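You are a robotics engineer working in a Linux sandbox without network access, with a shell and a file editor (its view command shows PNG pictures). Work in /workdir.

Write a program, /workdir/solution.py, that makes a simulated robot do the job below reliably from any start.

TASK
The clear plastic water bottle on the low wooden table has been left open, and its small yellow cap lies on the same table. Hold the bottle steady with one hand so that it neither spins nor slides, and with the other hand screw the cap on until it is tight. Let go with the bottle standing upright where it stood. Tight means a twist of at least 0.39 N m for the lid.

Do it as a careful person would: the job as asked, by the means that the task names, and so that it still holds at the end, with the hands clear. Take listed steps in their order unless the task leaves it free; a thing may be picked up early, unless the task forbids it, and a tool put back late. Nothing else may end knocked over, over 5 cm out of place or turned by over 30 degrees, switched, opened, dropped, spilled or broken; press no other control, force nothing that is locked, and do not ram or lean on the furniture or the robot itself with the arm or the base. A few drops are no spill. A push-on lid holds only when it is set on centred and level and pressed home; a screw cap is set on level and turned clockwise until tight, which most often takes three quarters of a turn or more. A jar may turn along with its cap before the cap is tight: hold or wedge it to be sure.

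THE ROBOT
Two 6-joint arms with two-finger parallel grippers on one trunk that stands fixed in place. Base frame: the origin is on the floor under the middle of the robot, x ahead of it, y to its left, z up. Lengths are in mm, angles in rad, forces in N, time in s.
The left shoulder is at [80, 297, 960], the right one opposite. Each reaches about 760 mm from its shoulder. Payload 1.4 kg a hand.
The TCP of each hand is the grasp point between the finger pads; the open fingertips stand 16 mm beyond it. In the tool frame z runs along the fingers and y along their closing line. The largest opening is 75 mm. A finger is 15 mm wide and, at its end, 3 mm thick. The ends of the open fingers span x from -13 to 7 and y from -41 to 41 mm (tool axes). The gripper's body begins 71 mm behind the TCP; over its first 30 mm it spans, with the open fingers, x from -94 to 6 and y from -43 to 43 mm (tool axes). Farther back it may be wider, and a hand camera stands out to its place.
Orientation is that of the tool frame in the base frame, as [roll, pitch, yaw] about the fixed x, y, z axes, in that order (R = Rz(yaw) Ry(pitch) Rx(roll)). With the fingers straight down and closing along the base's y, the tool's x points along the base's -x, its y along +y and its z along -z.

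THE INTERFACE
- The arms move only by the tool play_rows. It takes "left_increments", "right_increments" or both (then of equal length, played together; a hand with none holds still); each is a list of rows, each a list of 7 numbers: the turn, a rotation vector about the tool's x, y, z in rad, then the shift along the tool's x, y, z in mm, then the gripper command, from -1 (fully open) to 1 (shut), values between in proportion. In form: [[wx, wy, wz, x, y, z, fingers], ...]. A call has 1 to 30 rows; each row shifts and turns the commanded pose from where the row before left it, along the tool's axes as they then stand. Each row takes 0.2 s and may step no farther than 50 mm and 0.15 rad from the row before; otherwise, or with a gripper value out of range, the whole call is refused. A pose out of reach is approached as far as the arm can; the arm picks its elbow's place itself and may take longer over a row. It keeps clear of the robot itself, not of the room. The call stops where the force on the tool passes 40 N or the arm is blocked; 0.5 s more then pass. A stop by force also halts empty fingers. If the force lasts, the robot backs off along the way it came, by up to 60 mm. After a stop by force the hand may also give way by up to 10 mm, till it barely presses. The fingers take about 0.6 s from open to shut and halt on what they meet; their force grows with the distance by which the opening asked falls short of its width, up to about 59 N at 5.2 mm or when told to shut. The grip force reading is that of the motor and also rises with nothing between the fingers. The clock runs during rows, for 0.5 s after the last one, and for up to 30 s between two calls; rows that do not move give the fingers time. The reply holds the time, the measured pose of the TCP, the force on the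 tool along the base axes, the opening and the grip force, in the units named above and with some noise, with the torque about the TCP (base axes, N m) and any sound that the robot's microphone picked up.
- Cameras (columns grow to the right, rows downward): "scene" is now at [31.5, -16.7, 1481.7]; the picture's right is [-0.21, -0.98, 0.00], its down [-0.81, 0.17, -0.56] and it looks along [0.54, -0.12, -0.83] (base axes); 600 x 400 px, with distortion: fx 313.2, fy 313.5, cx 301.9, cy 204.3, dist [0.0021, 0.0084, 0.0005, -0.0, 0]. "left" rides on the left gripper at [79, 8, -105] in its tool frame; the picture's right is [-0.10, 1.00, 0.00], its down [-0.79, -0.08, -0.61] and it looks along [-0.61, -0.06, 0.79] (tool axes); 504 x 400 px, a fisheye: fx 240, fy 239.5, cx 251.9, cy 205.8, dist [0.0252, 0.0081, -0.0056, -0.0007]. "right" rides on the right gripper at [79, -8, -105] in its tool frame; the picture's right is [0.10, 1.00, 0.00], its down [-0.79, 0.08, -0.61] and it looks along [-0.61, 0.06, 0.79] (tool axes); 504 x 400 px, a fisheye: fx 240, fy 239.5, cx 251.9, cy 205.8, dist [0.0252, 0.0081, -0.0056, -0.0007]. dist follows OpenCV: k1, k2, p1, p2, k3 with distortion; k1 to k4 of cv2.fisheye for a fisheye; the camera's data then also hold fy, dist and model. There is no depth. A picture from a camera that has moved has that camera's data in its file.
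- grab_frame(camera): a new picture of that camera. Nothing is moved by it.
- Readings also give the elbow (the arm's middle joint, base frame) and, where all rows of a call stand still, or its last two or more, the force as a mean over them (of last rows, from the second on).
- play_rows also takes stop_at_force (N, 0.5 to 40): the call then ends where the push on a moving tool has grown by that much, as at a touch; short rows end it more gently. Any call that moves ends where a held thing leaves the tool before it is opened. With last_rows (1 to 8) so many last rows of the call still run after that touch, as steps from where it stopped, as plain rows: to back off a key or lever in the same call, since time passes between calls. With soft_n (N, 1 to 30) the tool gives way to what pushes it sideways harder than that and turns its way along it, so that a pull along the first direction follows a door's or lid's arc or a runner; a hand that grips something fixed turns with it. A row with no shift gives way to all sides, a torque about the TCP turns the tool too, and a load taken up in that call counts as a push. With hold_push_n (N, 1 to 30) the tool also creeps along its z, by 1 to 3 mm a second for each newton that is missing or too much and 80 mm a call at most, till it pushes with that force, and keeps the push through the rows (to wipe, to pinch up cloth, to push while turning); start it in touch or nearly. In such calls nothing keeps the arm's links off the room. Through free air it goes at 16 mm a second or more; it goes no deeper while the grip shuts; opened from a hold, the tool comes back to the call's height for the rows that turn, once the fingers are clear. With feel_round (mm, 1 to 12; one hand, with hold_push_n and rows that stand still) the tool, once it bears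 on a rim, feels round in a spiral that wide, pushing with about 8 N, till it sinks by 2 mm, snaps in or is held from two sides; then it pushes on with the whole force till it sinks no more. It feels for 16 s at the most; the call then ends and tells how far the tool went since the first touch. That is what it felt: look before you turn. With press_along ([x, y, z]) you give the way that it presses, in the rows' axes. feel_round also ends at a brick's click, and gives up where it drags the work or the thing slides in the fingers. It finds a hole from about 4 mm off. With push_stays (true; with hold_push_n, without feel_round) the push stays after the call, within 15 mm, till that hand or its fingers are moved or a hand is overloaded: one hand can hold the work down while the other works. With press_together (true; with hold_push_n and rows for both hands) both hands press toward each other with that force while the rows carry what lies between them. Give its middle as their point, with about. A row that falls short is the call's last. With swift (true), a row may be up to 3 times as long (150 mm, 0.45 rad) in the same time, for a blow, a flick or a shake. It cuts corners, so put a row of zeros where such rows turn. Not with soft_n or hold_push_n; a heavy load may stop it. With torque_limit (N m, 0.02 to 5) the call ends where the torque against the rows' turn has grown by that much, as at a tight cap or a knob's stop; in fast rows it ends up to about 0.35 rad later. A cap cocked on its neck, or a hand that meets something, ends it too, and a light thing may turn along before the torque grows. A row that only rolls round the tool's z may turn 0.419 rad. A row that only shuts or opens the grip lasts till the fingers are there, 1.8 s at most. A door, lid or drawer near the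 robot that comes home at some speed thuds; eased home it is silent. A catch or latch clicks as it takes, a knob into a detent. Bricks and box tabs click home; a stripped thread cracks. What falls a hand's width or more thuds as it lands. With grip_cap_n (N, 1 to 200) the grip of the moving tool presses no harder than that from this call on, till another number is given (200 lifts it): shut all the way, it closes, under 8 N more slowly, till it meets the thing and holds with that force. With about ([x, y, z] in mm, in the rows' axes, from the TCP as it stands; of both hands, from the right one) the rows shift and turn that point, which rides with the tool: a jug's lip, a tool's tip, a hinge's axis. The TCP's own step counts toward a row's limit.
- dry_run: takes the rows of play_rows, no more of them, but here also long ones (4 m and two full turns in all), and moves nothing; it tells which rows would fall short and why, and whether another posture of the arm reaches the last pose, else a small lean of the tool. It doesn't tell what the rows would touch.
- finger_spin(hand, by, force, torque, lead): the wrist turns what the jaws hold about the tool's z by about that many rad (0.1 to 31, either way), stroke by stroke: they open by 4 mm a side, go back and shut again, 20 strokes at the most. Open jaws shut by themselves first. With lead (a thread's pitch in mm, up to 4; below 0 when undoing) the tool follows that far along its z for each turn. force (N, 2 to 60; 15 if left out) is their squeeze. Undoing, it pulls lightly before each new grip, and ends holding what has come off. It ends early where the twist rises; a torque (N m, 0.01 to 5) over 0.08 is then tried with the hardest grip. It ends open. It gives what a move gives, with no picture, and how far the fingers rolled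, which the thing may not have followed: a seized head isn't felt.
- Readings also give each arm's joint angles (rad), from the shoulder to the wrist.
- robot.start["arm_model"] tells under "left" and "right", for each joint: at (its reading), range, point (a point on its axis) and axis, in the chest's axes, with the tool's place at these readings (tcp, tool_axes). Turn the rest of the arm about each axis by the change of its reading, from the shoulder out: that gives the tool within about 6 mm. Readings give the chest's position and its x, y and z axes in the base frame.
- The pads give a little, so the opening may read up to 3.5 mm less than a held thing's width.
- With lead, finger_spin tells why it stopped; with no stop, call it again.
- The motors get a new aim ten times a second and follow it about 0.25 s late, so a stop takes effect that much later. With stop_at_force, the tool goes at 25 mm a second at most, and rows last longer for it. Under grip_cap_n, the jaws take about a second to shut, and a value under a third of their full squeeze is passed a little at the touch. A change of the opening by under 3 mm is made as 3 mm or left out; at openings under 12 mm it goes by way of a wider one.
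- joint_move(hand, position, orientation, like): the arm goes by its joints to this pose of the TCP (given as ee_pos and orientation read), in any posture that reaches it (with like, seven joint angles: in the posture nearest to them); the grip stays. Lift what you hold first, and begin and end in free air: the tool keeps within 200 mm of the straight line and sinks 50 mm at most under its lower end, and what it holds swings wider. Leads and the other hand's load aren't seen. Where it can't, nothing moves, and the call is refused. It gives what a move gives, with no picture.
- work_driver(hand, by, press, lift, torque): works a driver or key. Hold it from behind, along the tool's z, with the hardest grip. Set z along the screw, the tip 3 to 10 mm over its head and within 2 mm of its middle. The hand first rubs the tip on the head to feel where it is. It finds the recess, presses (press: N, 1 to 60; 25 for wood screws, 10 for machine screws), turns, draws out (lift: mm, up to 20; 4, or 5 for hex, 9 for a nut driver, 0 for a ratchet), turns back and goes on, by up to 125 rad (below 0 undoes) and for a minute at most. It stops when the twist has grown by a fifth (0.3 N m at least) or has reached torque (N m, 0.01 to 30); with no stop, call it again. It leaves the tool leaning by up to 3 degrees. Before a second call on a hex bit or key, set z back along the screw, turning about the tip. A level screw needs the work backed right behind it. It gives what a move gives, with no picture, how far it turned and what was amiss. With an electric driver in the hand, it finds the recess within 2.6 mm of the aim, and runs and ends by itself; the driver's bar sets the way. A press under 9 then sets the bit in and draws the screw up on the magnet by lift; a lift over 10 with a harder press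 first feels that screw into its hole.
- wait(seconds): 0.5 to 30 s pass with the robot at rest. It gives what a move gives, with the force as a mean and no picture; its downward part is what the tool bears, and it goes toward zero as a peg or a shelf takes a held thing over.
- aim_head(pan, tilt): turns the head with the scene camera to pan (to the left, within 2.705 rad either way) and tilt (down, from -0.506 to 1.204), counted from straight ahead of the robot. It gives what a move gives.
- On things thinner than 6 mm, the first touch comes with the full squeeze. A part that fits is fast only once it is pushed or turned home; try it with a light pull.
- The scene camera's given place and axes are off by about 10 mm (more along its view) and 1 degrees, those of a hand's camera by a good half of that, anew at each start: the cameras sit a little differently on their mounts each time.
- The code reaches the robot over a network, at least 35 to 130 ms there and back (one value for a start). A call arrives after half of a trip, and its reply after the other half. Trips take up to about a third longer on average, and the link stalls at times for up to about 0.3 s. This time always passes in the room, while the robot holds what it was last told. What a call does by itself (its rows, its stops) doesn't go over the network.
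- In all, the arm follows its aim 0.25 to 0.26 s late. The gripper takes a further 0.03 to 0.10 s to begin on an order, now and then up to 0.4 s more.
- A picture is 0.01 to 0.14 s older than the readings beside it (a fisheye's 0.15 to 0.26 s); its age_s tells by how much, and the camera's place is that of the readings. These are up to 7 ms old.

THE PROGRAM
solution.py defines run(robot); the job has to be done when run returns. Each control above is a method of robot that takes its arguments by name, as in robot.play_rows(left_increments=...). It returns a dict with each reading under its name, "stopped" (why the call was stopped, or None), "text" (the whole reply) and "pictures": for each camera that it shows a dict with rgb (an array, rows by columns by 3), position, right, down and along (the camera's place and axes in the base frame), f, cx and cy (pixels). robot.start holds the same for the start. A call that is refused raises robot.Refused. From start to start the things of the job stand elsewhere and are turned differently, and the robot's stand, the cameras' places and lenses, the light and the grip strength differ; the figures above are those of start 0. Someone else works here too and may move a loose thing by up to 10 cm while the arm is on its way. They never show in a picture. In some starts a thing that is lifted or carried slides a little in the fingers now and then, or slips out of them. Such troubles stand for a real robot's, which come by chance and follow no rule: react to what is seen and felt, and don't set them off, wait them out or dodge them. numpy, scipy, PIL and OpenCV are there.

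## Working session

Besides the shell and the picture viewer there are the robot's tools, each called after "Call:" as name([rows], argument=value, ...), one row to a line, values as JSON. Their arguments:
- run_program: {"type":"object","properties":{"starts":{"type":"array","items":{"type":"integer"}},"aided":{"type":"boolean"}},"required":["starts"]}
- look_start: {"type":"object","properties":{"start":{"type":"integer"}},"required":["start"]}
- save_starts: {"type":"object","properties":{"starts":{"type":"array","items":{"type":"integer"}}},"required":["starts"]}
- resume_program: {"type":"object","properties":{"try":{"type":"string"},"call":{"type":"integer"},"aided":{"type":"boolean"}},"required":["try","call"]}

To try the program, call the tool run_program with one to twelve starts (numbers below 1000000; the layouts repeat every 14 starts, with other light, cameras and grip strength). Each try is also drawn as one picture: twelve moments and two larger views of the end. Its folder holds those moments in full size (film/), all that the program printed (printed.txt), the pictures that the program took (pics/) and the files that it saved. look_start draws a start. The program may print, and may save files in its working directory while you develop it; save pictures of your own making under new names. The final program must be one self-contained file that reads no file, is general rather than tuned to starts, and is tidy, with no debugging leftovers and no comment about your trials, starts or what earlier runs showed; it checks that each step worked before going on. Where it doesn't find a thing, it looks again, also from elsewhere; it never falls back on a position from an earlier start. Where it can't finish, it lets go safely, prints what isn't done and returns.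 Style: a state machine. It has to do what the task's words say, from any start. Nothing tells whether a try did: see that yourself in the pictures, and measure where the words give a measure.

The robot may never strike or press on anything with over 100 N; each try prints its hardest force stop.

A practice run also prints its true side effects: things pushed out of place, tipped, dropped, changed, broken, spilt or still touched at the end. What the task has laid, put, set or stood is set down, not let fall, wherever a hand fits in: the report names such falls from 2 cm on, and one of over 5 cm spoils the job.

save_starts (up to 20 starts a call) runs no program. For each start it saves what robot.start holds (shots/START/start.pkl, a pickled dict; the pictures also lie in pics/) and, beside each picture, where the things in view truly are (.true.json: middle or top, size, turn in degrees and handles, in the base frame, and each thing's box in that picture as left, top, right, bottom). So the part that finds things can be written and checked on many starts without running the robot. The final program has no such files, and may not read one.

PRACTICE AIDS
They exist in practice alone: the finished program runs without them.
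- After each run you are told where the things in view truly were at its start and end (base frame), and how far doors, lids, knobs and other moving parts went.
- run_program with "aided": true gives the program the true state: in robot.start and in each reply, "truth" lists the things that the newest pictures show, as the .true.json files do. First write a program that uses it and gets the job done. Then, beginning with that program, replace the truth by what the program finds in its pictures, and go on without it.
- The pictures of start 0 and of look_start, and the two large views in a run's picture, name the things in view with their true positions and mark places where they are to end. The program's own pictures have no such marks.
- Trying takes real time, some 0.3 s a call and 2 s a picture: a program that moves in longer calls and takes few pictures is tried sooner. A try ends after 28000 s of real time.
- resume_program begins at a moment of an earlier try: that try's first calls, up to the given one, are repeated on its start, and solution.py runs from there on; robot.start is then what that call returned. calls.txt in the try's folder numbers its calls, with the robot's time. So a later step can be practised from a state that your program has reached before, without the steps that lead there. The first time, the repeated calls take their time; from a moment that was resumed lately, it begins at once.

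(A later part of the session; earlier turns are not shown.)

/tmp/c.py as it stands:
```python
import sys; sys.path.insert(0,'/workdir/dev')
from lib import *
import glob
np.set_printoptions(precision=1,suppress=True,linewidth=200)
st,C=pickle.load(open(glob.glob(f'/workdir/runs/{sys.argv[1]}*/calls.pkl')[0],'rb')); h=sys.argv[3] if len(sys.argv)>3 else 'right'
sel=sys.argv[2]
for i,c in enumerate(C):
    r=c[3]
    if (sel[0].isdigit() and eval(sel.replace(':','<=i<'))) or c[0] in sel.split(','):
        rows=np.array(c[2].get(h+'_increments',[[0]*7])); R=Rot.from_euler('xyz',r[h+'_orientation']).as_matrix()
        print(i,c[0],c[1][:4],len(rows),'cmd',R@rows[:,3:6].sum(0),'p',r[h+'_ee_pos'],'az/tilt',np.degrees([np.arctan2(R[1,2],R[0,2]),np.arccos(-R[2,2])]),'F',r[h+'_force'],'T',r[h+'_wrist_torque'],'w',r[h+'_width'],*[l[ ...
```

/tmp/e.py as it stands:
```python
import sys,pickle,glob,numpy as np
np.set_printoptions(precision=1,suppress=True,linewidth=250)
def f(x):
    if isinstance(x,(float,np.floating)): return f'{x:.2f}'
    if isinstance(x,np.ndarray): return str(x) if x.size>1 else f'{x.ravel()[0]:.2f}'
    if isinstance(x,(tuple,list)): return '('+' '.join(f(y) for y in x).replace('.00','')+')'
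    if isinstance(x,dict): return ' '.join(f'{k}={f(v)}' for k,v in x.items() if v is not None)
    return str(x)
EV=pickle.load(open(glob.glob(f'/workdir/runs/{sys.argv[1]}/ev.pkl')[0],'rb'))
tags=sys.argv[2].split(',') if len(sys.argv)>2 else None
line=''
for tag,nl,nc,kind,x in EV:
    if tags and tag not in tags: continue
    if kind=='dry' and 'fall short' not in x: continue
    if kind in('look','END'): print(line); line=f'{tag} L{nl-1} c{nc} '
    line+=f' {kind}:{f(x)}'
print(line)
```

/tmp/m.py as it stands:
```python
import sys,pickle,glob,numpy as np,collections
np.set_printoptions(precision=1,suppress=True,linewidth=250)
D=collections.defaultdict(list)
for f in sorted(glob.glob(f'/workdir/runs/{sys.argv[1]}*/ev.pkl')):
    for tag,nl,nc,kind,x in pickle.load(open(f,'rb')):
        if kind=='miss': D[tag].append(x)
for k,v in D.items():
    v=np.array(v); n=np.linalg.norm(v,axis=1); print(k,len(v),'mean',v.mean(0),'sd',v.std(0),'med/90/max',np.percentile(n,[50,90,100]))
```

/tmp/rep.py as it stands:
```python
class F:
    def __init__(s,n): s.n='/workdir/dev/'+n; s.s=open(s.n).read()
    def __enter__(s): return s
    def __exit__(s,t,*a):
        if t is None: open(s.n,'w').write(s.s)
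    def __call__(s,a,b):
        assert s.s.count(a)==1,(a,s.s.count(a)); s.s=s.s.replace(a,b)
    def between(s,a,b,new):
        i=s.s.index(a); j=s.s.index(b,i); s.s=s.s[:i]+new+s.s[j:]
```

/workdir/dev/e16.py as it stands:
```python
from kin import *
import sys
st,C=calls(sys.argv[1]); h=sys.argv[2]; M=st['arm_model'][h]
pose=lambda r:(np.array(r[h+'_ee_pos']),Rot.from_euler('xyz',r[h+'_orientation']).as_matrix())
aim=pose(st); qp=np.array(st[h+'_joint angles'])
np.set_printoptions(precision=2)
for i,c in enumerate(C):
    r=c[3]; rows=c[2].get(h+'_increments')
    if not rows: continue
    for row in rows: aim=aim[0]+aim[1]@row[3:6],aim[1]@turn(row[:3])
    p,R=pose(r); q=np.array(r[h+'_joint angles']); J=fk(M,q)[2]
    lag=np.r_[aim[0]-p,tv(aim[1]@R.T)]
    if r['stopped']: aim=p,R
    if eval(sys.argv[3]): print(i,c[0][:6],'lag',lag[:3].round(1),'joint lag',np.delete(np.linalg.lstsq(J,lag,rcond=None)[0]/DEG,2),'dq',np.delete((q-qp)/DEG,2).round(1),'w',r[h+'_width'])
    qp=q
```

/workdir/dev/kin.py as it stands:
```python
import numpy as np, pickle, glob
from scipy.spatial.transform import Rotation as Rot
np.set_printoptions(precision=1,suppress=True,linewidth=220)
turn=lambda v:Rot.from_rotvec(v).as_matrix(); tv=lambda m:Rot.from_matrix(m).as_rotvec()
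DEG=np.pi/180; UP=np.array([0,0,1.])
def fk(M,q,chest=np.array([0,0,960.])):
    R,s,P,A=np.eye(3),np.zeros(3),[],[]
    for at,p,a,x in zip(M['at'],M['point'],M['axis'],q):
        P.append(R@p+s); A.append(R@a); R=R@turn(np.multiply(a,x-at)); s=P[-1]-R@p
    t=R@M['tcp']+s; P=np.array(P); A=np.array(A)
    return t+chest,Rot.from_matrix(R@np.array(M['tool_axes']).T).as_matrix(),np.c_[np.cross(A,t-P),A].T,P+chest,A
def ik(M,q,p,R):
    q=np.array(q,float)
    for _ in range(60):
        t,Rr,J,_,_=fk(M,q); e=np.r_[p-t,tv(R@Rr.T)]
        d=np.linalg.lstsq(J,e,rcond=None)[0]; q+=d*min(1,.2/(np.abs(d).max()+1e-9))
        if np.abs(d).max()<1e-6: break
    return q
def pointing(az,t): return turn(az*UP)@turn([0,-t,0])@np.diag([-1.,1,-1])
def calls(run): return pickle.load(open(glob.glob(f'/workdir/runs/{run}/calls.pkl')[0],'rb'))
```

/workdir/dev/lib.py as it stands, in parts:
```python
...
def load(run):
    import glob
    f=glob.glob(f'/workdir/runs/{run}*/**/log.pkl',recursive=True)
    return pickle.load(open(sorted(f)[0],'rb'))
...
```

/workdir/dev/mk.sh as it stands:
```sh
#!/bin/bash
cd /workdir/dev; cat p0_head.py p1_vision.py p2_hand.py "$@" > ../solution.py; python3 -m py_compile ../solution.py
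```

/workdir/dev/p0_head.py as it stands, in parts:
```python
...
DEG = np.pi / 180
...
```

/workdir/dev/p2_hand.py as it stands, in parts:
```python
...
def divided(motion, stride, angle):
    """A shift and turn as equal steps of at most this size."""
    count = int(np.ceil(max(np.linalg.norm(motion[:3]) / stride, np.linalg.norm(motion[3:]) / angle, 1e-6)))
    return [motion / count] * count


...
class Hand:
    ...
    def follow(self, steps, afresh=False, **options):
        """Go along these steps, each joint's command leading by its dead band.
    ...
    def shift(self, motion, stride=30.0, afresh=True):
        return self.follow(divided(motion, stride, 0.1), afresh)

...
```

```bash
cd /workdir; cat > /tmp/s.py <<'E'
import sys,pickle,glob,numpy as np
np.set_printoptions(precision=0,suppress=True,linewidth=250)
for f in sorted(glob.glob(f'/workdir/runs/{sys.argv[1]}*/ev.pkl')):
    EV=pickle.load(open(f,'rb')); looks=[(tag,x[2]) for tag,nl,nc,k,x in EV if k=='look']
    B=[(t,np.array(x['water bottle'][0]),x['water bottle'][1],x['water bottle'][2]) for t,x in looks if 'water bottle' in x]
    s=f.split('/')[-2]; last=B[0]
    for b in B:
        if np.linalg.norm((b[1]-last[1])[:2])>2.3 or abs((b[2]-last[2]+180)%360-180)>2: s+=f' {b[0][:6]}{(b[1]-B[0][1])[:2]}{b[2]-B[0][2]:.0f}'; last=b
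    s+=f' tilt{max(b[3] for b in B):.0f}'
    K=[(t,np.array(x['lid'][0])) for t,x in looks if 'lid' in x and t in('survey','locate_bottle','hold_bottle','locate_cap','take_cap')]
    if K and max(np.linalg.norm(k[1]-K[0][1]) for k in K)>3: s+=' CAPMOVED'
    rel=[(x['lid'][1]-x['water bottle'][1]) for t,x in looks if t in('set_on','regrip','check_home') and 'lid' in x and 'water bottle' in x and x['lid'][0][2]<665]
    s+=f' turned{-np.degrees(np.unwrap(np.radians(rel)))[-1]+rel[0]:.0f}' if rel else ''
    E=[(t,x) for t,nl,nc,k,x in EV if k=='END']
    s+=f" tw{E[-1][1]['twist']} gap{[round(x,1) for t,nl,nc,k,x in EV if k=='gap_over_collar' and t in('set_on','check_home')]} stroke{E[-1][1]['stroke']}"
    H=[x['held'] for t,x in E if t in('take_cap','aim_cap') and x['held'] is not None]
    if len(H)>1: s+=' dheld'+str(np.round(H[1]-H[0],1).tolist())
    s+=' settle>3:'+str([round(x,1) for t,nl,nc,k,x in EV if k=='settle' and x>3])
    s+=' '+' '.join(sorted({w[:60] for t,nl,nc,k,x in EV if k=='odd' for w in x}))
    print(s)
E
python3 /tmp/s.py 018; python3 /tmp/m.py 018
```

```text
018_start101 regrip[ 2. -2.]-1 regrip[ 2. -5.]-1 let_go[ 2. -2.]0 tilt2 turned266 tw0.62 gap[5.9, 2.9] stroke[60. 25.] dheld[-1.1, 0.0, -1.1] settle>3:[10.0, 8.4] 
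018_start1010 regrip[2. 2.]0 regrip[5. 3.]0 let_go[5. 0.]0 tilt2 turned265 tw0.63 gap[5.9, 3.2] stroke[80. 30.] dheld[-1.0, -0.0, -1.0] settle>3:[] 
018_start202 regrip[3. 0.]0 tilt1 turned261 tw0.57 gap[5.8, 3.0] stroke[80. 20.] dheld[-0.6, -0.0, -0.6] settle>3:[] 
018_start303 regrip[3. 2.]0 check_[3. 5.]-1 let_go[ 4. -1.]-1 tilt3 turned261 tw0.59 gap[5.5, 3.0] stroke[80. 30.] dheld[-1.1, -0.0, -1.1] settle>3:[3.4] 
018_start404 regrip[1. 3.]1 let_go[ 2. -1.]2 tilt2 turned260 tw0.55 gap[5.7, 2.4] stroke[80. 45.] dheld[-1.9, -0.0, -1.9] settle>3:[] 
018_start505 regrip[-1. -3.]0 let_go[-6. -3.]-2 tilt1 turned266 tw0.6 gap[6.0, 3.1] stroke[80. 25.] dheld[-0.7, -0.0, -0.7] settle>3:[4.6] 
018_start606 set_on[-2. -2.]0 let_go[-3. -3.]3 tilt2 turned263 tw0.66 gap[6.0, 3.5] stroke[80. 20.] dheld[-0.8, 0.0, -0.8] settle>3:[] 
018_start707 let_go[ 2. -2.]-1 tilt1 turned261 tw0.61 gap[5.8, 3.0] stroke[80. 20.] dheld[-1.4, -0.0, -1.4] settle>3:[] right hand out of reach, approached as far as the arm can: r
018_start808 regrip[0. 3.]0 tilt1 turned265 tw0.64 gap[5.7, 2.6] stroke[80. 20.] dheld[-0.7, 0.0, -0.7] settle>3:[] 
018_start909 regrip[2. 2.]0 let_go[ 2. -1.]0 tilt2 turned262 tw0.56 gap[5.4, 2.9] stroke[80. 25.] dheld[-1.5, 0.0, -1.5] settle>3:[3.9] 
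locate_bottle 10 mean [-1.  -0.2 -0.8] sd [1.8 0.9 1.1] med/90/max [2.2 4.3 4.4]
hold_bottle 50 mean [0.1 0.1 0.2] sd [1.5 0.9 0.9] med/90/max [1.5 2.7 5.4]
locate_cap 10 mean [ 0.   0.1 -0.7] sd [1.7 1.2 2. ] med/90/max [2.1 4.9 5.3]
take_cap 80 mean [-0.7 -0.1 -0.5] sd [1.6 1.1 1.6] med/90/max [2.  3.8 8.1]
find_neck 30 mean [-1.4 -1.1 -0.8] sd [1.  1.1 1.3] med/90/max [2.5 4.  5.5]
turn_cap 60 mean [-0.4  0.8  1.2] sd [0.8 1.  0.9] med/90/max [1.9 3.3 3.8]
regrip 55 mean [-0.3 -0.1 -0.3] sd [1.  1.  1.3] med/90/max [1.5 2.7 5.6]
let_go 40 mean [-0.9 -0.7 -2.7] sd [1.5 1.4 2.6] med/90/max [ 3.   6.9 10.1]
```

```bash
cd /workdir; python3 /tmp/e.py 018_start707 | grep -B1 -A1 odd | cut -c1-600; python3 /tmp/e.py 018_start101 regrip,turn_cap,check_home,let_go | cut -c1-330 | sed 's/water bottle/B/; s/END.*neck=[^]]*]//' | grep -v '^turn_cap L[0-9]* c[0-9]*  *$'; python3 /tmp/e.py 018_start505 regrip,turn_cap,check_home,let_go | cut -c1-330 | sed 's/water bottle/B/; s/END.*neck=[^]]*]//' | tail -9
```

```text
regrip L24 c99  END:held=[ 3.7  0.  13.4] tilt=45.00 twist=0.04 stroke=[80. 20.] neck=[455.9  28.6 649.1] miss:[ 0.1  1.  -0. ] tq:(62 0.05 0.07) tq:(44 0.28 -0.09) tq:(30 0.67 -0.49) tq:(26 0.73 -0.58)
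turn_cap L24 c103  END:held=[ 3.7  0.  13.4] tilt=45.00 twist=0.61 stroke=[80. 20.] neck=[455.9  28.6 649.1] odd:(right hand out of reach, approached as far as the arm can: row 1 (row 1: the arm can't take that pose from this posture; short by 0.0 mm and 0.052 rad))
check_home L25 c105  look:(right [449.7  27.9 670.5] water bottle=((452 23 557) 86 1) lid=((451 25 660) -54 1)) seek:([457.3  32.2 649.1] 1) update:(True [456.2  31.5 649.4]) gap_over_collar:2.95
 miss:[ 0.7 -1.3 -0.7] tq:(31 0.10 -0.07) tq:(26 0.10 -0.02)
regrip L17 c57  look:(right [494.2 167.  665.7] B=((493 174 557) 157 1) lid=((493 173 663) -175 1)) seek:([504.5 172.  639.5] 0.92) update:(True [501.8 170.7 640.5]) gap_over_collar:5.55 miss:[1.  2.  2.8]
regrip L18 c59  look:(right [497.7 167.2 670.4] B=((493 174 557) 157 1) lid=((493 173 663) -175 1)) seek:([502.9 173.5 638.1] 0.92) update:(True [501.5 171.1 639.4]) gap_over_collar:5.46 settle:9.99
regrip L18 c64   miss:[0.3 2.3 3.7]
regrip L19 c67  look:(right [498.9 166.2 667.8] B=((493 174 557) 157 1) lid=((493 173 663) -175 1)) seek:([504.5 177.6 637.6] 0.83) update:(True [502.3 173.2 639.5]) gap_over_collar:5.79 settle:0.73
regrip L19 c69   miss:[1.2 0.1 0.8] tq:(43 0.11 0.03) tq:(27 0.12 -0.06)
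regrip L20 c73  look:(right [496.4 167.3 663.7] B=((493 173 557) 157 1) lid=((493 172 663) 151 1)) seek:([505.5 171.  639.7] 0.96) update:(True [503.3 170.1 640.5]) gap_over_collar:5.33 miss:[0.1 1.3 0.1]
regrip L21 c75  look:(right [498.2 167.7 663.8] B=((493 173 557) 157 1) lid=((493 172 663) 152 1)) seek:([503.6 172.3 639.4] 0.81) update:(True [503.5 172.4 639.4]) gap_over_collar:4.97 settle:1.01
regrip L21 c78   miss:[ 0.8 -0.6  1.3] tq:(43 0.11 -0.03) tq:(27 0.10 -0.03)
regrip L22 c82  look:(right [494.8 165.5 658.8] B=((493 173 557) 157 1) lid=((493 171 662) 117 1)) seek:([504.3 170.5 640.5] 1) update:(True [503.6 170.1 640.7]) gap_over_collar:4.86 miss:[1.3 1.8 2.2]
regrip L23 c84  look:(right [501.2 167.9 666.6] B=((493 173 557) 157 1) lid=((493 171 662) 117 1)) seek:([502.9 171.1 639.5] 0.90) update:(True [503.3 171.9 639.2]) gap_over_collar:4.29 settle:1.24
regrip L23 c90   miss:[ 0.2 -0.   0.3] tq:(43 0.12 0.01) tq:(27 0.13 -0.02)
regrip L24 c94  look:(right [498.8 167.6 664.9] B=((493 172 557) 157 2) lid=((493 169 662) 82 2)) seek:([503.6 168.3 640.2] 1) update:(True [503.9 168.6 640.1]) gap_over_collar:4.17 miss:[1.  2.4 2.6]
regrip L25 c96  look:(right [500.9 168.2 666.3] B=((493 172 557) 157 1) lid=((493 170 662) 82 1)) seek:([503.8 170.5 638.5] 0.83) update:(True [503.9 170.9 638.4]) gap_over_collar:3.92 settle:8.40
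regrip L25 c101   miss:[3.1 1.9 4.3]
regrip L26 c104  look:(right [503.2 166.8 666.5] B=((493 172 557) 157 1) lid=((493 170 662) 83 1)) seek:([502.6 171.8 639.4] 0.94) update:(True [502.7 171.7 639.3]) gap_over_collar:3.81 settle:2.44
regrip L26 c110   miss:[ 1.3 -0.6  0.1] tq:(43 0.09 0) tq:(26 0.09 -0.01)
regrip L27 c114  look:(right [495.7 165.  659.9] B=((493 172 557) 157 2) lid=((493 169 662) 47 2)) seek:([502.9 167.4 640.9] 1) update:(True [503.8 167.9 640.5]) gap_over_collar:3.83 miss:[-0.7  1.  -0.6]
regrip L28 c116  look:(right [498.7 166.7 663. ] B=((493 172 557) 157 2) lid=((493 169 662) 47 2)) seek:([504.  170.7 638.5] 0.92) update:(True [503.8 170.6 638.7]) gap_over_collar:3.55 settle:1.47
regrip L28 c121   miss:[ 0.9 -0.6  0.6] tq:(43 0.09 -0.02) tq:(26 0.12 -0.02)
regrip L29 c125  look:(right [499.9 166.4 664.8] B=((493 171 557) 157 2) lid=((493 169 661) 12 2)) seek:([504.  167.7 640.2] 0.98) update:(True [503.9 167.7 640.3]) gap_over_collar:3.21 miss:[-1.   1.1 -1.4]
regrip L30 c127  look:(right [500.8 167.  663. ] B=((493 172 557) 157 2) lid=((493 169 661) 12 2)) seek:([503.3 169.5 639.2] 0.88) update:(True [503.7 170.3 638.8]) gap_over_collar:3.10 settle:0.41
regrip L30 c131   miss:[ 0.2 -1.  -0.2] tq:(43 0.11 -0.02) tq:(26 0.08 0)
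regrip L31 c135  look:(right [495.8 166.7 661.9] B=((493 171 557) 157 2) lid=((493 169 661) -22 2)) seek:([504.3 167.7 640. ] 0.98) update:(True [504.  167.6 640.1]) gap_over_collar:3.09 miss:[-0.6  1.1 -1.3]
regrip L32 c137  look:(right [499.7 165.2 660.7] B=((493 172 557) 157 1) lid=((493 169 661) -22 1)) seek:([502.9 169.7 639.2] 0.92) update:(True [503.3 170.2 639. ]) gap_over_collar:2.83 settle:1.45
regrip L32 c141   miss:[ 1.  -1.   0.6] tq:(43 0.13 -0.03) tq:(28 0.59 -0.43)
regrip L33 c145  look:(right [493.6 168.  659.3] B=((493 172 557) 157 1) lid=((492 170 660) -54 1)) seek:([503.3 169.2 640.7] 1) update:(True [503.4 169.1 640.7]) gap_over_collar:2.95 miss:[-1.6 -0.2 -2.2]
regrip L34 c147  look:(right [498.2 163.7 659.2] B=((493 172 557) 157 1) lid=((493 171 660) -54 1)) seek:([502.9 171.7 639.4] 0.92) update:(True [502.6 171.1 639.6]) gap_over_collar:2.80 settle:1.43
regrip L34 c152   tq:(57 0.67 -0.51) tq:(54 0.79 -0.59)
check_home L35 c156  look:(right [497.8 166.2 662.6] B=((493 172 557) 157 1) lid=((493 171 660) -59 1)) seek:([503.2 175.2 638.6] 0.77) update:(True [501.7 173.2 639.6]) gap_over_collar:2.86
check_home L35 c156   miss:[-3.3 -2.3 -7. ] miss:[-2.1  0.3 -1.6] miss:[-0.8 -1.5  0.3]
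let_go L36 c161  look:(right [494.2 167.9 688.4] B=((493 174 556) 158 0) lid=((493 174 660) -58 0)) seek:([502.5 174.4 638.5] 0.96) update:(True [501.8 173.7 639.1]) gap_over_collar:3.21 miss:[-0.6 -1.7 -6.2]
let_go L36 c162  
turn_cap L24 c109  
regrip L25 c111  look:(right [431.8 138.9 667.1] B=((429 137 557) 114 1) lid=((429 135 661) -34 1)) seek:([440.5 139.  644.1] 0.94) update:(True [440.8 139.3 644. ]) gap_over_collar:3.55 miss:[-1.8 -0.8 -0.3]
regrip L26 c113  look:(right [430.9 136.9 665.8] B=((429 137 557) 115 1) lid=((430 135 661) -33 1)) seek:([433.1 140.3 643.8] 0.83) update:(True [433.6 143.4 642.8]) gap_over_collar:2.53 settle:1.09
regrip L26 c115   miss:[-1.2  1.6  0.4] tq:(64 0.50 -0.32) tq:(56 0.71 -0.53) tq:(53 0.72 -0.62)
turn_cap L26 c118  
check_home L27 c120  look:(right [431.6 139.4 668. ] B=((428 138 557) 115 1) lid=((429 137 660) -59 1)) seek:([438.9 148.  641.9] 0.92) update:(True [437.  145.5 642.9]) gap_over_collar:3.14
check_home L27 c120   miss:[-2.9 -3.3 -3.9] miss:[ 0.4 -0.8 -1.6] miss:[2.5 0.8 0.1]
let_go L28 c125  look:(right [430.  137.2 694.1] B=((424 137 556) 113 0) lid=((424 137 660) -61 0)) seek:([430.9 145.3 641.1] 0.90) update:(True [431.2 145.  641.4]) gap_over_collar:3.60 miss:[ 0.  -1.2 -0.6]
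let_go L28 c126  
```

```bash
cd /workdir/dev; python3 e16.py 018_start101 right '56<i<70 or 93<i<110' | cut -c1-170; python3 /tmp/c.py 018_start101 57:66 | cut -c1-150;  python3 e16.py 018_start707 right '98<i<125' | cut -c1-170;  python3 e16.py 016_start12 right '82<i<125' | cut -c1-170; python3 - <<'E'
from kin import *
st,C=calls('018_start707'); print(C[103][3]['text']); print(C[103][3]['stopped'], C[103][3]['time_s']-C[102][3]['time_s'])
E
```

```text
57 regrip lag [-2.1 -5.5 -8.8] joint lag [-0.26  0.9  -0.46  0.91 -0.3  -0.38] dq [ -4.6   0.9  -4.    3.2 -25.2 -31.2] w 60.6
59 regrip lag [-1.2 -4.1 -8.1] joint lag [-0.33  1.08 -0.72  0.51 -0.46  0.36] dq [-0.9  1.4 -1.8  1.4 -2.5  0.7] w 60.6
60 regrip lag [-0.6 -4.1 -5.9] joint lag [-0.38  0.52  0.05  0.08 -0.52  0.23] dq [ 0.   1.5 -2.7  1.5  0.   0. ] w 60.6
61 regrip lag [5.3 1.7 9.5] joint lag [-0.3  -1.19  0.8  -0.77 -0.24  0.09] dq [-0.1  0.4 -1.4  1.5 -0.4  0. ] w 60.6
62 regrip lag [ 8.   4.4 14.2] joint lag [-0.25 -0.91 -0.69 -0.09 -0.04  0.34] dq [-0.1 -2.   6.  -5.  -0.1  0.4] w 60.6
63 regrip lag [-2.  -4.2 -5.7] joint lag [-0.19 -0.18  1.38 -0.45 -0.12  0.31] dq [ 0.1  1.3 -5.6  3.4  0.1  0.1] w 60.6
64 regrip lag [-1.8 -4.2 -5.4] joint lag [-0.21 -0.14  1.24 -0.34 -0.13  0.3 ] dq [0. 0. 0. 0. 0. 0.] w 60.6
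65 regrip lag [ 2.9 -0.6  2.4] joint lag [-0.2  -0.45  0.59 -0.62  0.07 -0.1 ] dq [ 0.1 -1.1  3.2 -1.7  0.   0. ] w 60.6
67 regrip lag [-3.5 -4.  -8.8] joint lag [-0.    0.24  1.14 -0.49  0.18  0.12] dq [ 0.1  1.2 -1.9  0.8  0.1  0. ] w 60.6
68 regrip lag [-3.3 -4.  -8.6] joint lag [ 0.01  0.25  1.08 -0.44  0.26  0.09] dq [-0.1  0.1 -0.1  0.1 -0.1  0. ] w 30.2
69 turn_c lag [-0.1  3.5  5.4] joint lag [ 0.15 -0.73  0.58 -0.49 -0.03  1.  ] dq [ 2.7 -3.4  7.6 -5.9 13.9 14.9] w 30.2
94 regrip lag [-2.2 -6.  -8.7] joint lag [-0.41  0.51  0.46  0.25 -0.82 -0.58] dq [ -4.1   0.6  -1.8   0.6 -23.7 -31.3] w 60.3
96 regrip lag [-2.3 -5.2 -8.4] joint lag [-0.33  0.03  1.64 -0.89 -0.57 -0.13] dq [-1.1  0.7 -0.2  0.1 -3.3  0.6] w 60.3
97 regrip lag [ 1.4 -1.8  2.1] joint lag [-0.32 -0.68  0.99 -0.33 -0.49 -0.15] dq [ 0.   0.3 -0.6  1.   0.   0. ] w 60.3
98 regrip lag [ 2.1 -1.3  1.9] joint lag [-0.3  -1.47  2.9  -1.92 -0.34 -0.03] dq [ 0.   2.1 -4.4  3.2 -0.1  0. ] w 60.3
99 regrip lag [ 6.8  5.7 15.3] joint lag [-0.05 -1.44  0.27 -0.72  0.07  0.1 ] dq [ 0.  -3.9  8.4 -6.6  0.4  0.1] w 60.3
100 regrip lag [-1.6 -3.1 -3.4] joint lag [-0.1  -0.65  1.97 -0.89  0.01  0.  ] dq [ 0.2  0.8 -3.4  1.9  0.1  0.2] w 60.3
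101 regrip lag [-2.  -2.9 -3.7] joint lag [-0.07 -0.64  2.02 -0.94 -0.05 -0.06] dq [0.  0.  0.  0.  0.1 0. ] w 60.3
102 regrip lag [ 0.4 -0.4  1.8] joint lag [-0.13 -0.36  0.34  0.03 -0.35 -0.13] dq [-0.2 -0.1  0.8 -0.6 -0.2 -0.2] w 60.3
104 regrip lag [ 2.8  4.7 12.2] joint lag [ 0.12 -1.93  1.88 -1.42 -0.03 -0.02] dq [ 0.2 -1.2  2.3 -1.   0.1  0.1] w 60.3
105 regrip lag [0.6 1.3 5.5] joint lag [ 0.02 -0.83  0.6  -0.08 -0.14 -0.1 ] dq [ 0.1 -0.6  2.  -2.1  0.   0. ] w 60.3
106 regrip lag [-2.6 -2.8 -5.6] joint lag [-0.09 -0.46  2.16 -1.29 -0.33 -0.11] dq [-0.2  2.  -5.4  5.3 -0.1  0. ] w 60.3
107 regrip lag [-0.7 -0.5 -2.3] joint lag [-0.07 -0.22  1.12 -1.03 -0.34 -0.05] dq [ 0.2  0.2  0.9 -1.6  0.   0. ] w 60.3
108 regrip lag [4.5 1.8 9.9] joint lag [-0.25 -1.02  0.2  -0.04 -0.37 -0.24] dq [-0.1 -0.8  1.8 -0.8 -0.2 -0.2] w 60.3
109 regrip lag [ 4.   2.3 10. ] joint lag [-0.18 -1.23  0.69 -0.43 -0.36 -0.26] dq [-0.1  0.   0.1 -0.1  0.1  0. ] w 30.2
57 regrip play 7 cmd [ 4.7 -1.3  1.5] p [497.6, 167.4, 670.5] az/tilt [59.2 40.7] F [-3.7, -3.8, 2.0] T [0.08, -0.06, -0.07] w 60.6
58 regrip wait 1 cmd [0. 0. 0.] p [497.7, 167.2, 670.4] az/tilt [59.3 40.7] F [-1.4, -1.2, 2.0] T [0.0, -0.06, -0.05] w 60.6
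59 regrip play 2 cmd [-0.3 -1.9 -5.3] p [496.5, 164.0, 664.5] az/tilt [62.6 40.3] F [-3.7, -4.1, 2.7] T [-0.01, -0.07, -0.02] w 60.6
60 regrip play 1 cmd [1.5 0.9 0.5] p [497.4, 164.9, 662.8] az/tilt [62.6 40.1] F [-5.2, -4.0, 1.9] T [-0.01, -0.07, -0.01] w 60.6
61 regrip play 1 cmd [ 5.3  4.8 16.3] p [496.9, 163.9, 663.7] az/tilt [63.2 39.7] F [-8.2, -7.7, 2.5] T [0.04, -0.11, -0.05] w 60.6
62 regrip play 1 cmd [ 1.3  1.2 -0.6] p [495.5, 162.3, 658.4] az/tilt [62.9 40.7] F [2.2, 1.3, -2.4] T [-0.03, -0.01, -0.02] w 60.6
63 regrip play 2 cmd [-2.9 -2.  -5.4] p [502.7, 169.1, 672.8] az/tilt [62.4 41.4] F [2.1, 1.5, -0.6] T [0.05, -0.06, 0.07] w 60.6
64 regrip play 4 cmd [0. 0. 0.] p [502.5, 169.1, 672.5] az/tilt [62.4 41.4] F [-0.6, 0.2, 1.3] T [-0.01, -0.04, 0.03] w 60.6
65 regrip play 1 cmd [0.5 1.7 3.9] p [498.3, 167.3, 668.6] az/tilt [62.7 41.1] F [5.4, 5.2, -3.3] T [-0.03, 0.07, 0.03] w 60.6
99 turn_c lag [1.4 1.4 5. ] joint lag [ 0.29 -0.8   0.35 -0.08  0.8   0.13] dq [  3.   -1.8   7.8 -14.4  13.   18.2] w 30.2
100 turn_c lag [0.9 1.6 4.9] joint lag [ 0.5  -0.74  0.35 -0.12  1.34  0.23] dq [ 3.5 -0.5  3.2 -5.8 14.9 15.6] w 30.2
101 turn_c lag [-0.3 -2.1 -3.7] joint lag [ 0.34  0.51 -0.6   0.97  1.96  1.68] dq [ 3.6  0.1 -0.4  0.7 12.7 11.4] w 30.4
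102 turn_c lag [ 0.5 -2.8 -4.2] joint lag [ 0.24  0.66 -0.74  1.02  2.11  2.16] dq [ 0.9  0.  -0.4  0.9  3.3  2.9] w 30.4
103 check_ lag [-0.2 -3.  -4.6] joint lag [ 0.41  0.67 -0.75  1.21  2.59  2.39] dq [-0.2  0.   0.  -0.1 -0.5 -0.2] w 60.3
105 let_go lag [4.7 2.4 9.2] joint lag [ 0.44 -1.23 -0.72  1.66  2.24  2.18] dq [ -5.6  -5.1   2.3   3.2 -20.3 -19.1] w 60.3
110 let_go lag [1.6 1.1 7.5] joint lag [ 0.53 -1.06 -0.43  1.31  2.22  2.26] dq [  0.  -13.    2.5  11.1   0.    0. ] w 60.3
83 turn_c lag [3.8 2.3 0.6] joint lag [ 0.14  0.57 -0.91 -0.37  1.04  0.04] dq [ 3.5 -0.1  0.2 -0.4 15.4 15.1] w 30.4
84 turn_c lag [ 4.4  2.5 -0.2] joint lag [ 0.48  1.06 -1.74  0.21  2.93  1.86] dq [ 1.3  0.6 -1.8  2.4  6.2  6.3] w 30.4
85 regrip lag [ 1.1  1.3 -3.3] joint lag [ 0.44  1.11 -1.51  0.63  2.07  1.65] dq [ 0.1  0.  -0.4 -0.3  0.7  0.2] w 60.4
87 regrip lag [ 7.9 -3.3  2.5] joint lag [ -8.02  -5.04  13.33 -16.85 -35.72 -34.84] dq [ 0.   0.  -0.1  0.   0.   0. ] w 60.4
88 regrip lag [ 7.1 -6.   0.1] joint lag [ -8.09  -4.93  13.42 -16.46 -35.69 -35.05] dq [-0.1  0.1  0.  -0.3  0.   0. ] w 60.4
89 stand_ lag [ 7.1 -6.   0.2] joint lag [ -8.09  -4.94  13.43 -16.45 -35.69 -35.05] dq [0. 0. 0. 0. 0. 0.] w 60.4
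90 stand_ lag [ 7.8 -6.3 57. ] joint lag [ -8.14 -14.2   17.8  -11.59 -35.63 -35.18] dq [ 0.   0.   0.   0.2  0.  -0.1] w 60.4
time_s: 151.9
left_ee_pos: [443.0, 23.0, 525.0]
left_orientation: [3.023, 1.163, 1.817]
left_force: [0.9, 1.1, 2.3]
left_mean force: [0.28, 0.96, 1.83]
left_wrist_torque: [0.14, 0.1, -0.1]
left_width: 63.2
left_grip_force: 52.9
left_joint angles: [0.429, 1.723, 0.0, 1.581, -1.196, 0.88, -0.414]
left_elbow: [315.9, 182.9, 919.9]
right_ee_pos: [449.7, 27.9, 670.6]
right_orientation: [3.142, 0.808, -2.649]
right_force: [1.4, -0.3, 0.7]
right_mean force: [0.42, -0.33, 0.38]
right_wrist_torque: [0.0, 0.04, 0.08]
right_width: 60.3
right_grip_force: 0.0
right_joint angles: [0.744, 1.051, 0.0, 1.836, -0.538, 1.751, 0.175]
right_elbow: [243.0, -131.0, 1091.0]
right hand out of reach, approached as far as the arm can: row 1 (row 1: the arm can't take that pose from this posture; short by 0.0 mm and 0.052 rad)
right joints allow a turn about the tool's z of: [1.92, -2.269]
chest position: [-0.1, 0.0, 960.0]
chest axes: [[1.0, 0.0, 0.0], [0.0, 1.0, 0.0], [0.0, 0.0, 1.0]]
None 1.4000000000000057
```

```bash
cd /workdir/dev; python3 - <<'E'
import sys; sys.path.insert(0,'/tmp')
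from rep import F
with F('p2_hand.py') as r:
    r("if self.shift(gap, stride=5.0, afresh=False):","if self.follow(divided(gap / 4, 5.0, 0.1) * 4):  # slowly, since the arm overshoots a quick step")
    r('''    def shift(self, motion, stride=30.0, afresh=True):
        return self.follow(divided(motion, stride, 0.1), afresh)''','''    def shift(self, motion, stride=30.0):
        return self.follow(divided(motion, stride, 0.1), afresh=True)''')
with F('p3_job.py') as r:
    r("within=1.5, level=DEG, tries=5","within=2.0, level=DEG, tries=5")
E
./mk.sh p3_job.py dbg.py; python3 /tmp/s.py 01[4567] | grep -c CAPMOVED;  python3 /tmp/s.py 01[4567] | grep -o 'dheld[^]]*]' | tr '\n' ' '; cat /workdir/runs/018_start101/printed.txt; ls /workdir/runs/018_start101/
```

```text
0
dheld[-0.3, 0.0, -0.3] dheld[-0.4, -0.0, -0.4] dheld[-0.0, -0.0, -0.0] dheld[-0.9, -0.0, -0.9] dheld[-1.1, -0.0, -1.1] dheld[-0.5, -0.0, -0.5] dheld[-0.8, -0.0, -0.8] dheld[-0.6, -0.0, -0.6] dheld[-1.2, 0.0, -1.2] dheld[-1.1, -0.0, -1.1] dheld[-1.6, -0.0, -1.6] dheld[-0.5, 0.0, -0.5] dheld[-1.1, -0.0, -1.1] dheld[-1.3, 0.0, -1.4] dheld[-1.2, -0.0, -1.2] dheld[-0.6, -0.0, -0.6] dheld[-0.7, 0.0, -0.7] Done: the cap is tight, at about 0.62 N m, and the bottle stands free.
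.. S T regrip T T T regrip T T T T turn_cap check_home let_go
calls.pkl
calls.txt
ev.pkl
film
film.png
log.pkl
pics
printed.txt
solution.py
```

Call:
run_program(starts=[2001,2003,2005,2007,2009,2011,2014,2016,2018,2020])

```text
start 2001: the program ran to its end; ended at 202 s after 157 calls; force stops 0; side effects: none; picture: runs/019_start2001/film.png
truly, at the start (base frame, mm): water bottle middle [450.0, 70.0, 556.0], turned 69.0 degrees; storage bin lid middle [722.0, -85.0, 645.0], turned 180.0 degrees; lid middle [440.0, -120.0, 456.0], turned 180.0 degrees
truly, at the end (base frame, mm): water bottle middle [454.0, 68.0, 556.0], turned 69.0 degrees; lid middle [454.0, 68.0, 660.0], turned -54.0 degrees; storage bin lid middle [722.0, -85.0, 645.0], turned 180.0 degrees; paper bundle middle [724.0, 38.0, 566.0], turned -88.0 degrees; paper bundle middle [721.0, 38.0, 546.0], turned -90.0 degrees; paper bundle middle [720.0, 36.0, 525.0], turned -90.0 degrees; paper bundle middle [725.0, 39.0, 506.0], turned -90.0 degrees; paper bundle middle [722.0, 39.0, 485.0], turned -90.0 degrees; storage bin middle [722.0, -85.0, 550.0], turned 180.0 degrees; paper bundle middle [723.0, 37.0, 463.0], turned -89.0 degrees; paper bundle middle [723.0, -207.0, 564.0], turned -88.0 degrees
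Done: the cap is tight, at about 0.60 N m, and the bottle stands free.
.. S T T T T T turn_cap check_home let_go

start 2003: the program ran to its end; ended at 183 s after 145 calls; force stops 0; side effects: none; picture: runs/019_start2003/film.png
truly, at the start (base frame, mm): water bottle middle [430.0, 140.0, 556.0], turned 115.0 degrees; lid middle [440.0, -20.0, 456.0], turned 180.0 degrees; storage bin lid middle [722.0, 15.0, 645.0], turned 180.0 degrees
truly, at the end (base frame, mm): water bottle middle [433.0, 140.0, 556.0], turned 116.0 degrees; lid middle [433.0, 140.0, 660.0], turned -60.0 degrees; storage bin lid middle [722.0, 15.0, 645.0], turned 180.0 degrees; paper bundle middle [724.0, 138.0, 566.0], turned -88.0 degrees; paper bundle middle [721.0, 138.0, 546.0], turned -90.0 degrees; paper bundle middle [720.0, 136.0, 525.0], turned -90.0 degrees; paper bundle middle [725.0, 139.0, 506.0], turned -90.0 degrees; storage bin middle [722.0, 15.0, 550.0], turned 180.0 degrees; paper bundle middle [722.0, 139.0, 485.0], turned -90.0 degrees; paper bundle middle [723.0, 137.0, 463.0], turned -89.0 degrees; paper bundle middle [723.0, -107.0, 564.0], turned -88.0 degrees; paper bundle middle [723.0, -105.0, 540.0], turned -89.0 degrees
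truly, parts that move: printer front door turns from 0 (shut) to 88 (open) degrees: -0 at the start, -0 to -0 on the way, -0 at the end
Done: the cap is tight, at about 0.64 N m, and the bottle stands free.
.. S T T T T T turn_cap check_home let_go

start 2005: the program ran to its end; ended at 242 s after 197 calls; force stops 0; side effects: none; picture: runs/019_start2005/film.png
truly, at the start (base frame, mm): water bottle middle [491.0, 176.0, 556.0], turned 158.0 degrees; lid middle [490.0, -70.0, 456.0], turned 180.0 degrees; storage bin lid middle [772.0, -35.0, 645.0], turned 180.0 degrees
truly, at the end (base frame, mm): water bottle middle [493.0, 174.0, 556.0], turned 157.0 degrees; lid middle [493.0, 174.0, 660.0], turned -57.0 degrees; paper bundle middle [774.0, 88.0, 566.0], turned -88.0 degrees; paper bundle middle [771.0, 88.0, 546.0], turned -90.0 degrees; storage bin lid middle [772.0, -35.0, 645.0], turned 180.0 degrees; paper bundle middle [770.0, 86.0, 525.0], turned -90.0 degrees; paper bundle middle [775.0, 89.0, 506.0], turned -90.0 degrees; paper bundle middle [772.0, 89.0, 485.0], turned -90.0 degrees; paper bundle middle [773.0, 87.0, 463.0], turned -89.0 degrees; storage bin middle [772.0, -35.0, 550.0], turned 180.0 degrees
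Done: the cap is tight, at about 0.58 N m, and the bottle stands free.
.. find_neck find_neck find_neck find_neck S T T T T T regrip T turn_cap check_home let_go

start 2007: the program ran to its end; ended at 184 s after 140 calls; force stops 0; side effects: none; picture: runs/019_start2007/film.png
truly, at the start (base frame, mm): water bottle middle [450.0, 32.0, 556.0], turned -90.0 degrees
truly, at the end (base frame, mm): water bottle middle [453.0, 31.0, 556.0], turned -87.0 degrees; lid middle [453.0, 31.0, 660.0], turned -47.0 degrees; storage bin lid middle [772.0, -35.0, 645.0], turned -180.0 degrees; paper bundle middle [774.0, 88.0, 566.0], turned -88.0 degrees; paper bundle middle [771.0, 88.0, 546.0], turned -90.0 degrees; paper bundle middle [770.0, 87.0, 525.0], turned -90.0 degrees; storage bin middle [772.0, -35.0, 550.0], turned -180.0 degrees; paper bundle middle [775.0, 89.0, 506.0], turned -90.0 degrees; paper bundle middle [773.0, -156.0, 564.0], turned -88.0 degrees; paper bundle middle [772.0, 89.0, 485.0], turned -90.0 degrees; paper bundle middle [773.0, -155.0, 540.0], turned -89.0 degrees; paper bundle middle [773.0, 88.0, 463.0], turned -89.0 degrees; paper bundle middle [770.0, -156.0, 515.0], turned -91.0 degrees
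Done: the cap is tight, at about 0.56 N m, and the bottle stands free.
.. S T T T T turn_cap check_home let_go

start 2009: the program ran to its end; ended at 169 s after 135 calls; force stops 0; side effects: none; picture: runs/019_start2009/film.png
truly, at the start (base frame, mm): water bottle middle [451.0, 23.0, 556.0], turned 87.0 degrees; storage bin lid middle [722.0, -85.0, 645.0], turned 180.0 degrees; lid middle [440.0, -120.0, 456.0], turned 180.0 degrees; paper bundle middle [723.0, -207.0, 564.0], turned -88.0 degrees; paper bundle middle [723.0, -205.0, 540.0], turned -89.0 degrees; paper bundle middle [720.0, -206.0, 515.0], turned -91.0 degrees; storage bin middle [722.0, -85.0, 550.0], turned 180.0 degrees
truly, at the end (base frame, mm): water bottle middle [455.0, 22.0, 556.0], turned 87.0 degrees; lid middle [455.0, 22.0, 660.0], turned -55.0 degrees; storage bin lid middle [722.0, -85.0, 645.0], turned 180.0 degrees; paper bundle middle [724.0, 38.0, 566.0], turned -88.0 degrees; paper bundle middle [721.0, 38.0, 546.0], turned -90.0 degrees; paper bundle middle [720.0, 36.0, 525.0], turned -90.0 degrees; paper bundle middle [725.0, 39.0, 506.0], turned -90.0 degrees; storage bin middle [722.0, -85.0, 550.0], turned 180.0 degrees; paper bundle middle [722.0, 39.0, 485.0], turned -90.0 degrees; paper bundle middle [723.0, 37.0, 463.0], turned -89.0 degrees; paper bundle middle [723.0, -207.0, 564.0], turned -88.0 degrees; paper bundle middle [723.0, -205.0, 540.0], turned -89.0 degrees; paper bundle middle [720.0, -206.0, 515.0], turned -91.0 degrees
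truly, parts that move: printer front door turns from 0 (shut) to 88 (open) degrees: -0 at the start, -0 to -0 on the way, -0 at the end
Done: the cap is tight, at about 0.62 N m, and the bottle stands free.
.. S T T T T turn_cap check_home let_go

start 2011: the program ran to its end; ended at 180 s after 150 calls; force stops 0; side effects: none; picture: runs/019_start2011/film.png
truly, at the start (base frame, mm): water bottle middle [483.0, 121.0, 556.0], turned 49.0 degrees; lid middle [490.0, -120.0, 456.0], turned 180.0 degrees; storage bin lid middle [772.0, -85.0, 645.0], turned 180.0 degrees
truly, at the end (base frame, mm): water bottle middle [486.0, 115.0, 556.0], turned 47.0 degrees; lid middle [486.0, 115.0, 660.0], turned -55.0 degrees; paper bundle middle [774.0, 38.0, 566.0], turned -88.0 degrees; paper bundle middle [771.0, 38.0, 546.0], turned -90.0 degrees; storage bin lid middle [772.0, -85.0, 645.0], turned 180.0 degrees; paper bundle middle [770.0, 36.0, 525.0], turned -90.0 degrees; paper bundle middle [775.0, 39.0, 506.0], turned -90.0 degrees; paper bundle middle [772.0, 39.0, 485.0], turned -90.0 degrees; paper bundle middle [773.0, 37.0, 463.0], turned -89.0 degrees; storage bin middle [772.0, -85.0, 550.0], turned 180.0 degrees
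Done: the cap is tight, at about 0.61 N m, and the bottle stands free.
.. S T T T T T turn_cap check_home let_go

start 2014: the program ran to its end; ended at 197 s after 171 calls; force stops 0; side effects: none; picture: runs/019_start2014/film.png
truly, at the start (base frame, mm): water bottle middle [447.0, 155.0, 556.0], turned -126.0 degrees; lid middle [440.0, -70.0, 456.0], turned 180.0 degrees; storage bin lid middle [722.0, -35.0, 645.0], turned 180.0 degrees
truly, at the end (base frame, mm): water bottle middle [448.0, 156.0, 556.0], turned -121.0 degrees; lid middle [448.0, 156.0, 660.0], turned -50.0 degrees; paper bundle middle [724.0, 88.0, 566.0], turned -88.0 degrees; storage bin lid middle [722.0, -35.0, 645.0], turned 180.0 degrees; paper bundle middle [721.0, 88.0, 546.0], turned -90.0 degrees; paper bundle middle [720.0, 86.0, 525.0], turned -90.0 degrees; paper bundle middle [725.0, 89.0, 506.0], turned -90.0 degrees; paper bundle middle [722.0, 89.0, 485.0], turned -90.0 degrees; storage bin middle [722.0, -35.0, 550.0], turned 180.0 degrees; paper bundle middle [723.0, 87.0, 463.0], turned -89.0 degrees
Done: the cap is tight, at about 0.61 N m, and the bottle stands free.
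.. S T T T T T T T T turn_cap check_home let_go

start 2016: the program ran to its end; ended at 194 s after 156 calls; force stops 0; side effects: none; picture: runs/019_start2016/film.png
truly, at the start (base frame, mm): water bottle middle [477.0, 97.0, 556.0], turned -153.0 degrees; lid middle [490.0, -70.0, 456.0], turned 180.0 degrees; storage bin lid middle [772.0, -35.0, 645.0], turned 180.0 degrees
truly, at the end (base frame, mm): water bottle middle [480.0, 97.0, 556.0], turned -147.0 degrees; lid middle [480.0, 97.0, 660.0], turned -50.0 degrees; storage bin lid middle [772.0, -35.0, 645.0], turned 180.0 degrees; paper bundle middle [774.0, 88.0, 566.0], turned -88.0 degrees; paper bundle middle [771.0, 88.0, 546.0], turned -90.0 degrees; paper bundle middle [770.0, 86.0, 525.0], turned -90.0 degrees; paper bundle middle [775.0, 89.0, 506.0], turned -90.0 degrees; storage bin middle [772.0, -35.0, 550.0], turned 180.0 degrees; paper bundle middle [772.0, 89.0, 485.0], turned -90.0 degrees; paper bundle middle [773.0, 87.0, 463.0], turned -89.0 degrees; paper bundle middle [773.0, -157.0, 564.0], turned -88.0 degrees
Done: the cap is tight, at about 0.61 N m, and the bottle stands free.
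.. S T T T T T turn_cap check_home let_go

start 2018: the program ran to its end; ended at 177 s after 146 calls; force stops 0; side effects: none; picture: runs/019_start2018/film.png
truly, at the start (base frame, mm): water bottle middle [413.0, 29.0, 556.0], turned -168.0 degrees; storage bin lid middle [672.0, -35.0, 645.0], turned 180.0 degrees; lid middle [390.0, -70.0, 456.0], turned 180.0 degrees; paper bundle middle [674.0, 88.0, 566.0], turned -88.0 degrees; printed page middle [525.0, -505.0, 655.0], its own corners [[385.0, -397.0, 655.0], [385.0, -613.0, 655.0], [664.0, -613.0, 655.0], [664.0, -397.0, 655.0]], 100% lying open; paper bundle middle [671.0, 88.0, 546.0], turned -90.0 degrees; printer front door middle [361.0, -505.0, 598.0], turned to -0.0 degrees (shut 0.0, open 88.0); paper bundle middle [670.0, 86.0, 525.0], turned -90.0 degrees; paper bundle middle [670.0, -156.0, 515.0], turned -91.0 degrees
truly, at the end (base frame, mm): water bottle middle [415.0, 28.0, 556.0], turned -168.0 degrees; lid middle [415.0, 28.0, 660.0], turned -73.0 degrees; storage bin lid middle [672.0, -35.0, 645.0], turned 180.0 degrees; paper bundle middle [674.0, 88.0, 566.0], turned -88.0 degrees; paper bundle middle [671.0, 88.0, 546.0], turned -90.0 degrees; paper bundle middle [670.0, 86.0, 525.0], turned -90.0 degrees; storage bin middle [672.0, -35.0, 550.0], turned 180.0 degrees; paper bundle middle [675.0, 89.0, 506.0], turned -90.0 degrees; paper bundle middle [673.0, -157.0, 564.0], turned -88.0 degrees; paper bundle middle [672.0, 89.0, 485.0], turned -90.0 degrees; paper bundle middle [673.0, -155.0, 540.0], turned -89.0 degrees; paper bundle middle [673.0, 87.0, 463.0], turned -89.0 degrees; paper bundle middle [670.0, -156.0, 515.0], turned -91.0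 degrees; paper bundle middle [675.0, -155.0, 490.0], turned -89.0 degrees; paper bundle middle [672.0, -154.0, 465.0], turned -89.0 degrees
truly, parts that move: printer front door turns from 0 (shut) to 88 (open) degrees: -0 at the start, -0 to -0 on the way, -0 at the end
Done: the cap is tight, at about 0.60 N m, and the bottle stands free.
.. S T T T T T turn_cap check_home let_go

start 2020: the program ran to its end; ended at 181 s after 143 calls; force stops 0; side effects: none; picture: runs/019_start2020/film.png
truly, at the start (base frame, mm): water bottle middle [495.0, -17.0, 556.0], turned -12.0 degrees; printer front door middle [461.0, -555.0, 598.0], turned to -0.0 degrees (shut 0.0, open 88.0); printed page middle [625.0, -555.0, 655.0], its own corners [[485.0, -447.0, 655.0], [485.0, -663.0, 655.0], [764.0, -663.0, 655.0], [764.0, -447.0, 655.0]], 100% lying open; lid middle [490.0, -120.0, 456.0], turned 180.0 degrees; storage bin lid middle [772.0, -85.0, 645.0], turned 180.0 degrees; paper bundle middle [773.0, -207.0, 564.0], turned -88.0 degrees
truly, at the end (base frame, mm): water bottle middle [494.0, -17.0, 556.0], turned -11.0 degrees; lid middle [494.0, -17.0, 660.0], turned -70.0 degrees; storage bin lid middle [772.0, -85.0, 645.0], turned 180.0 degrees; paper bundle middle [774.0, 38.0, 566.0], turned -88.0 degrees; paper bundle middle [771.0, 38.0, 546.0], turned -90.0 degrees; paper bundle middle [770.0, 36.0, 525.0], turned -90.0 degrees; storage bin middle [772.0, -85.0, 550.0], turned 180.0 degrees; paper bundle middle [775.0, 39.0, 506.0], turned -90.0 degrees; paper bundle middle [773.0, -207.0, 564.0], turned -88.0 degrees; paper bundle middle [772.0, 39.0, 485.0], turned -90.0 degrees; paper bundle middle [773.0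, -205.0, 540.0], turned -89.0 degrees; paper bundle middle [773.0, 37.0, 463.0], turned -89.0 degrees; paper bundle middle [770.0, -206.0, 515.0], turned -91.0 degrees; paper bundle middle [775.0, -205.0, 490.0], turned -89.0 degrees
truly, parts that move: printer front door turns from 0 (shut) to 88 (open) degrees: -0 at the start, -0 to -0 on the way, -0 at the end
Done: the cap is tight, at about 0.57 N m, and the bottle stands free.
.. S T T T T turn_cap check_home let_go
```

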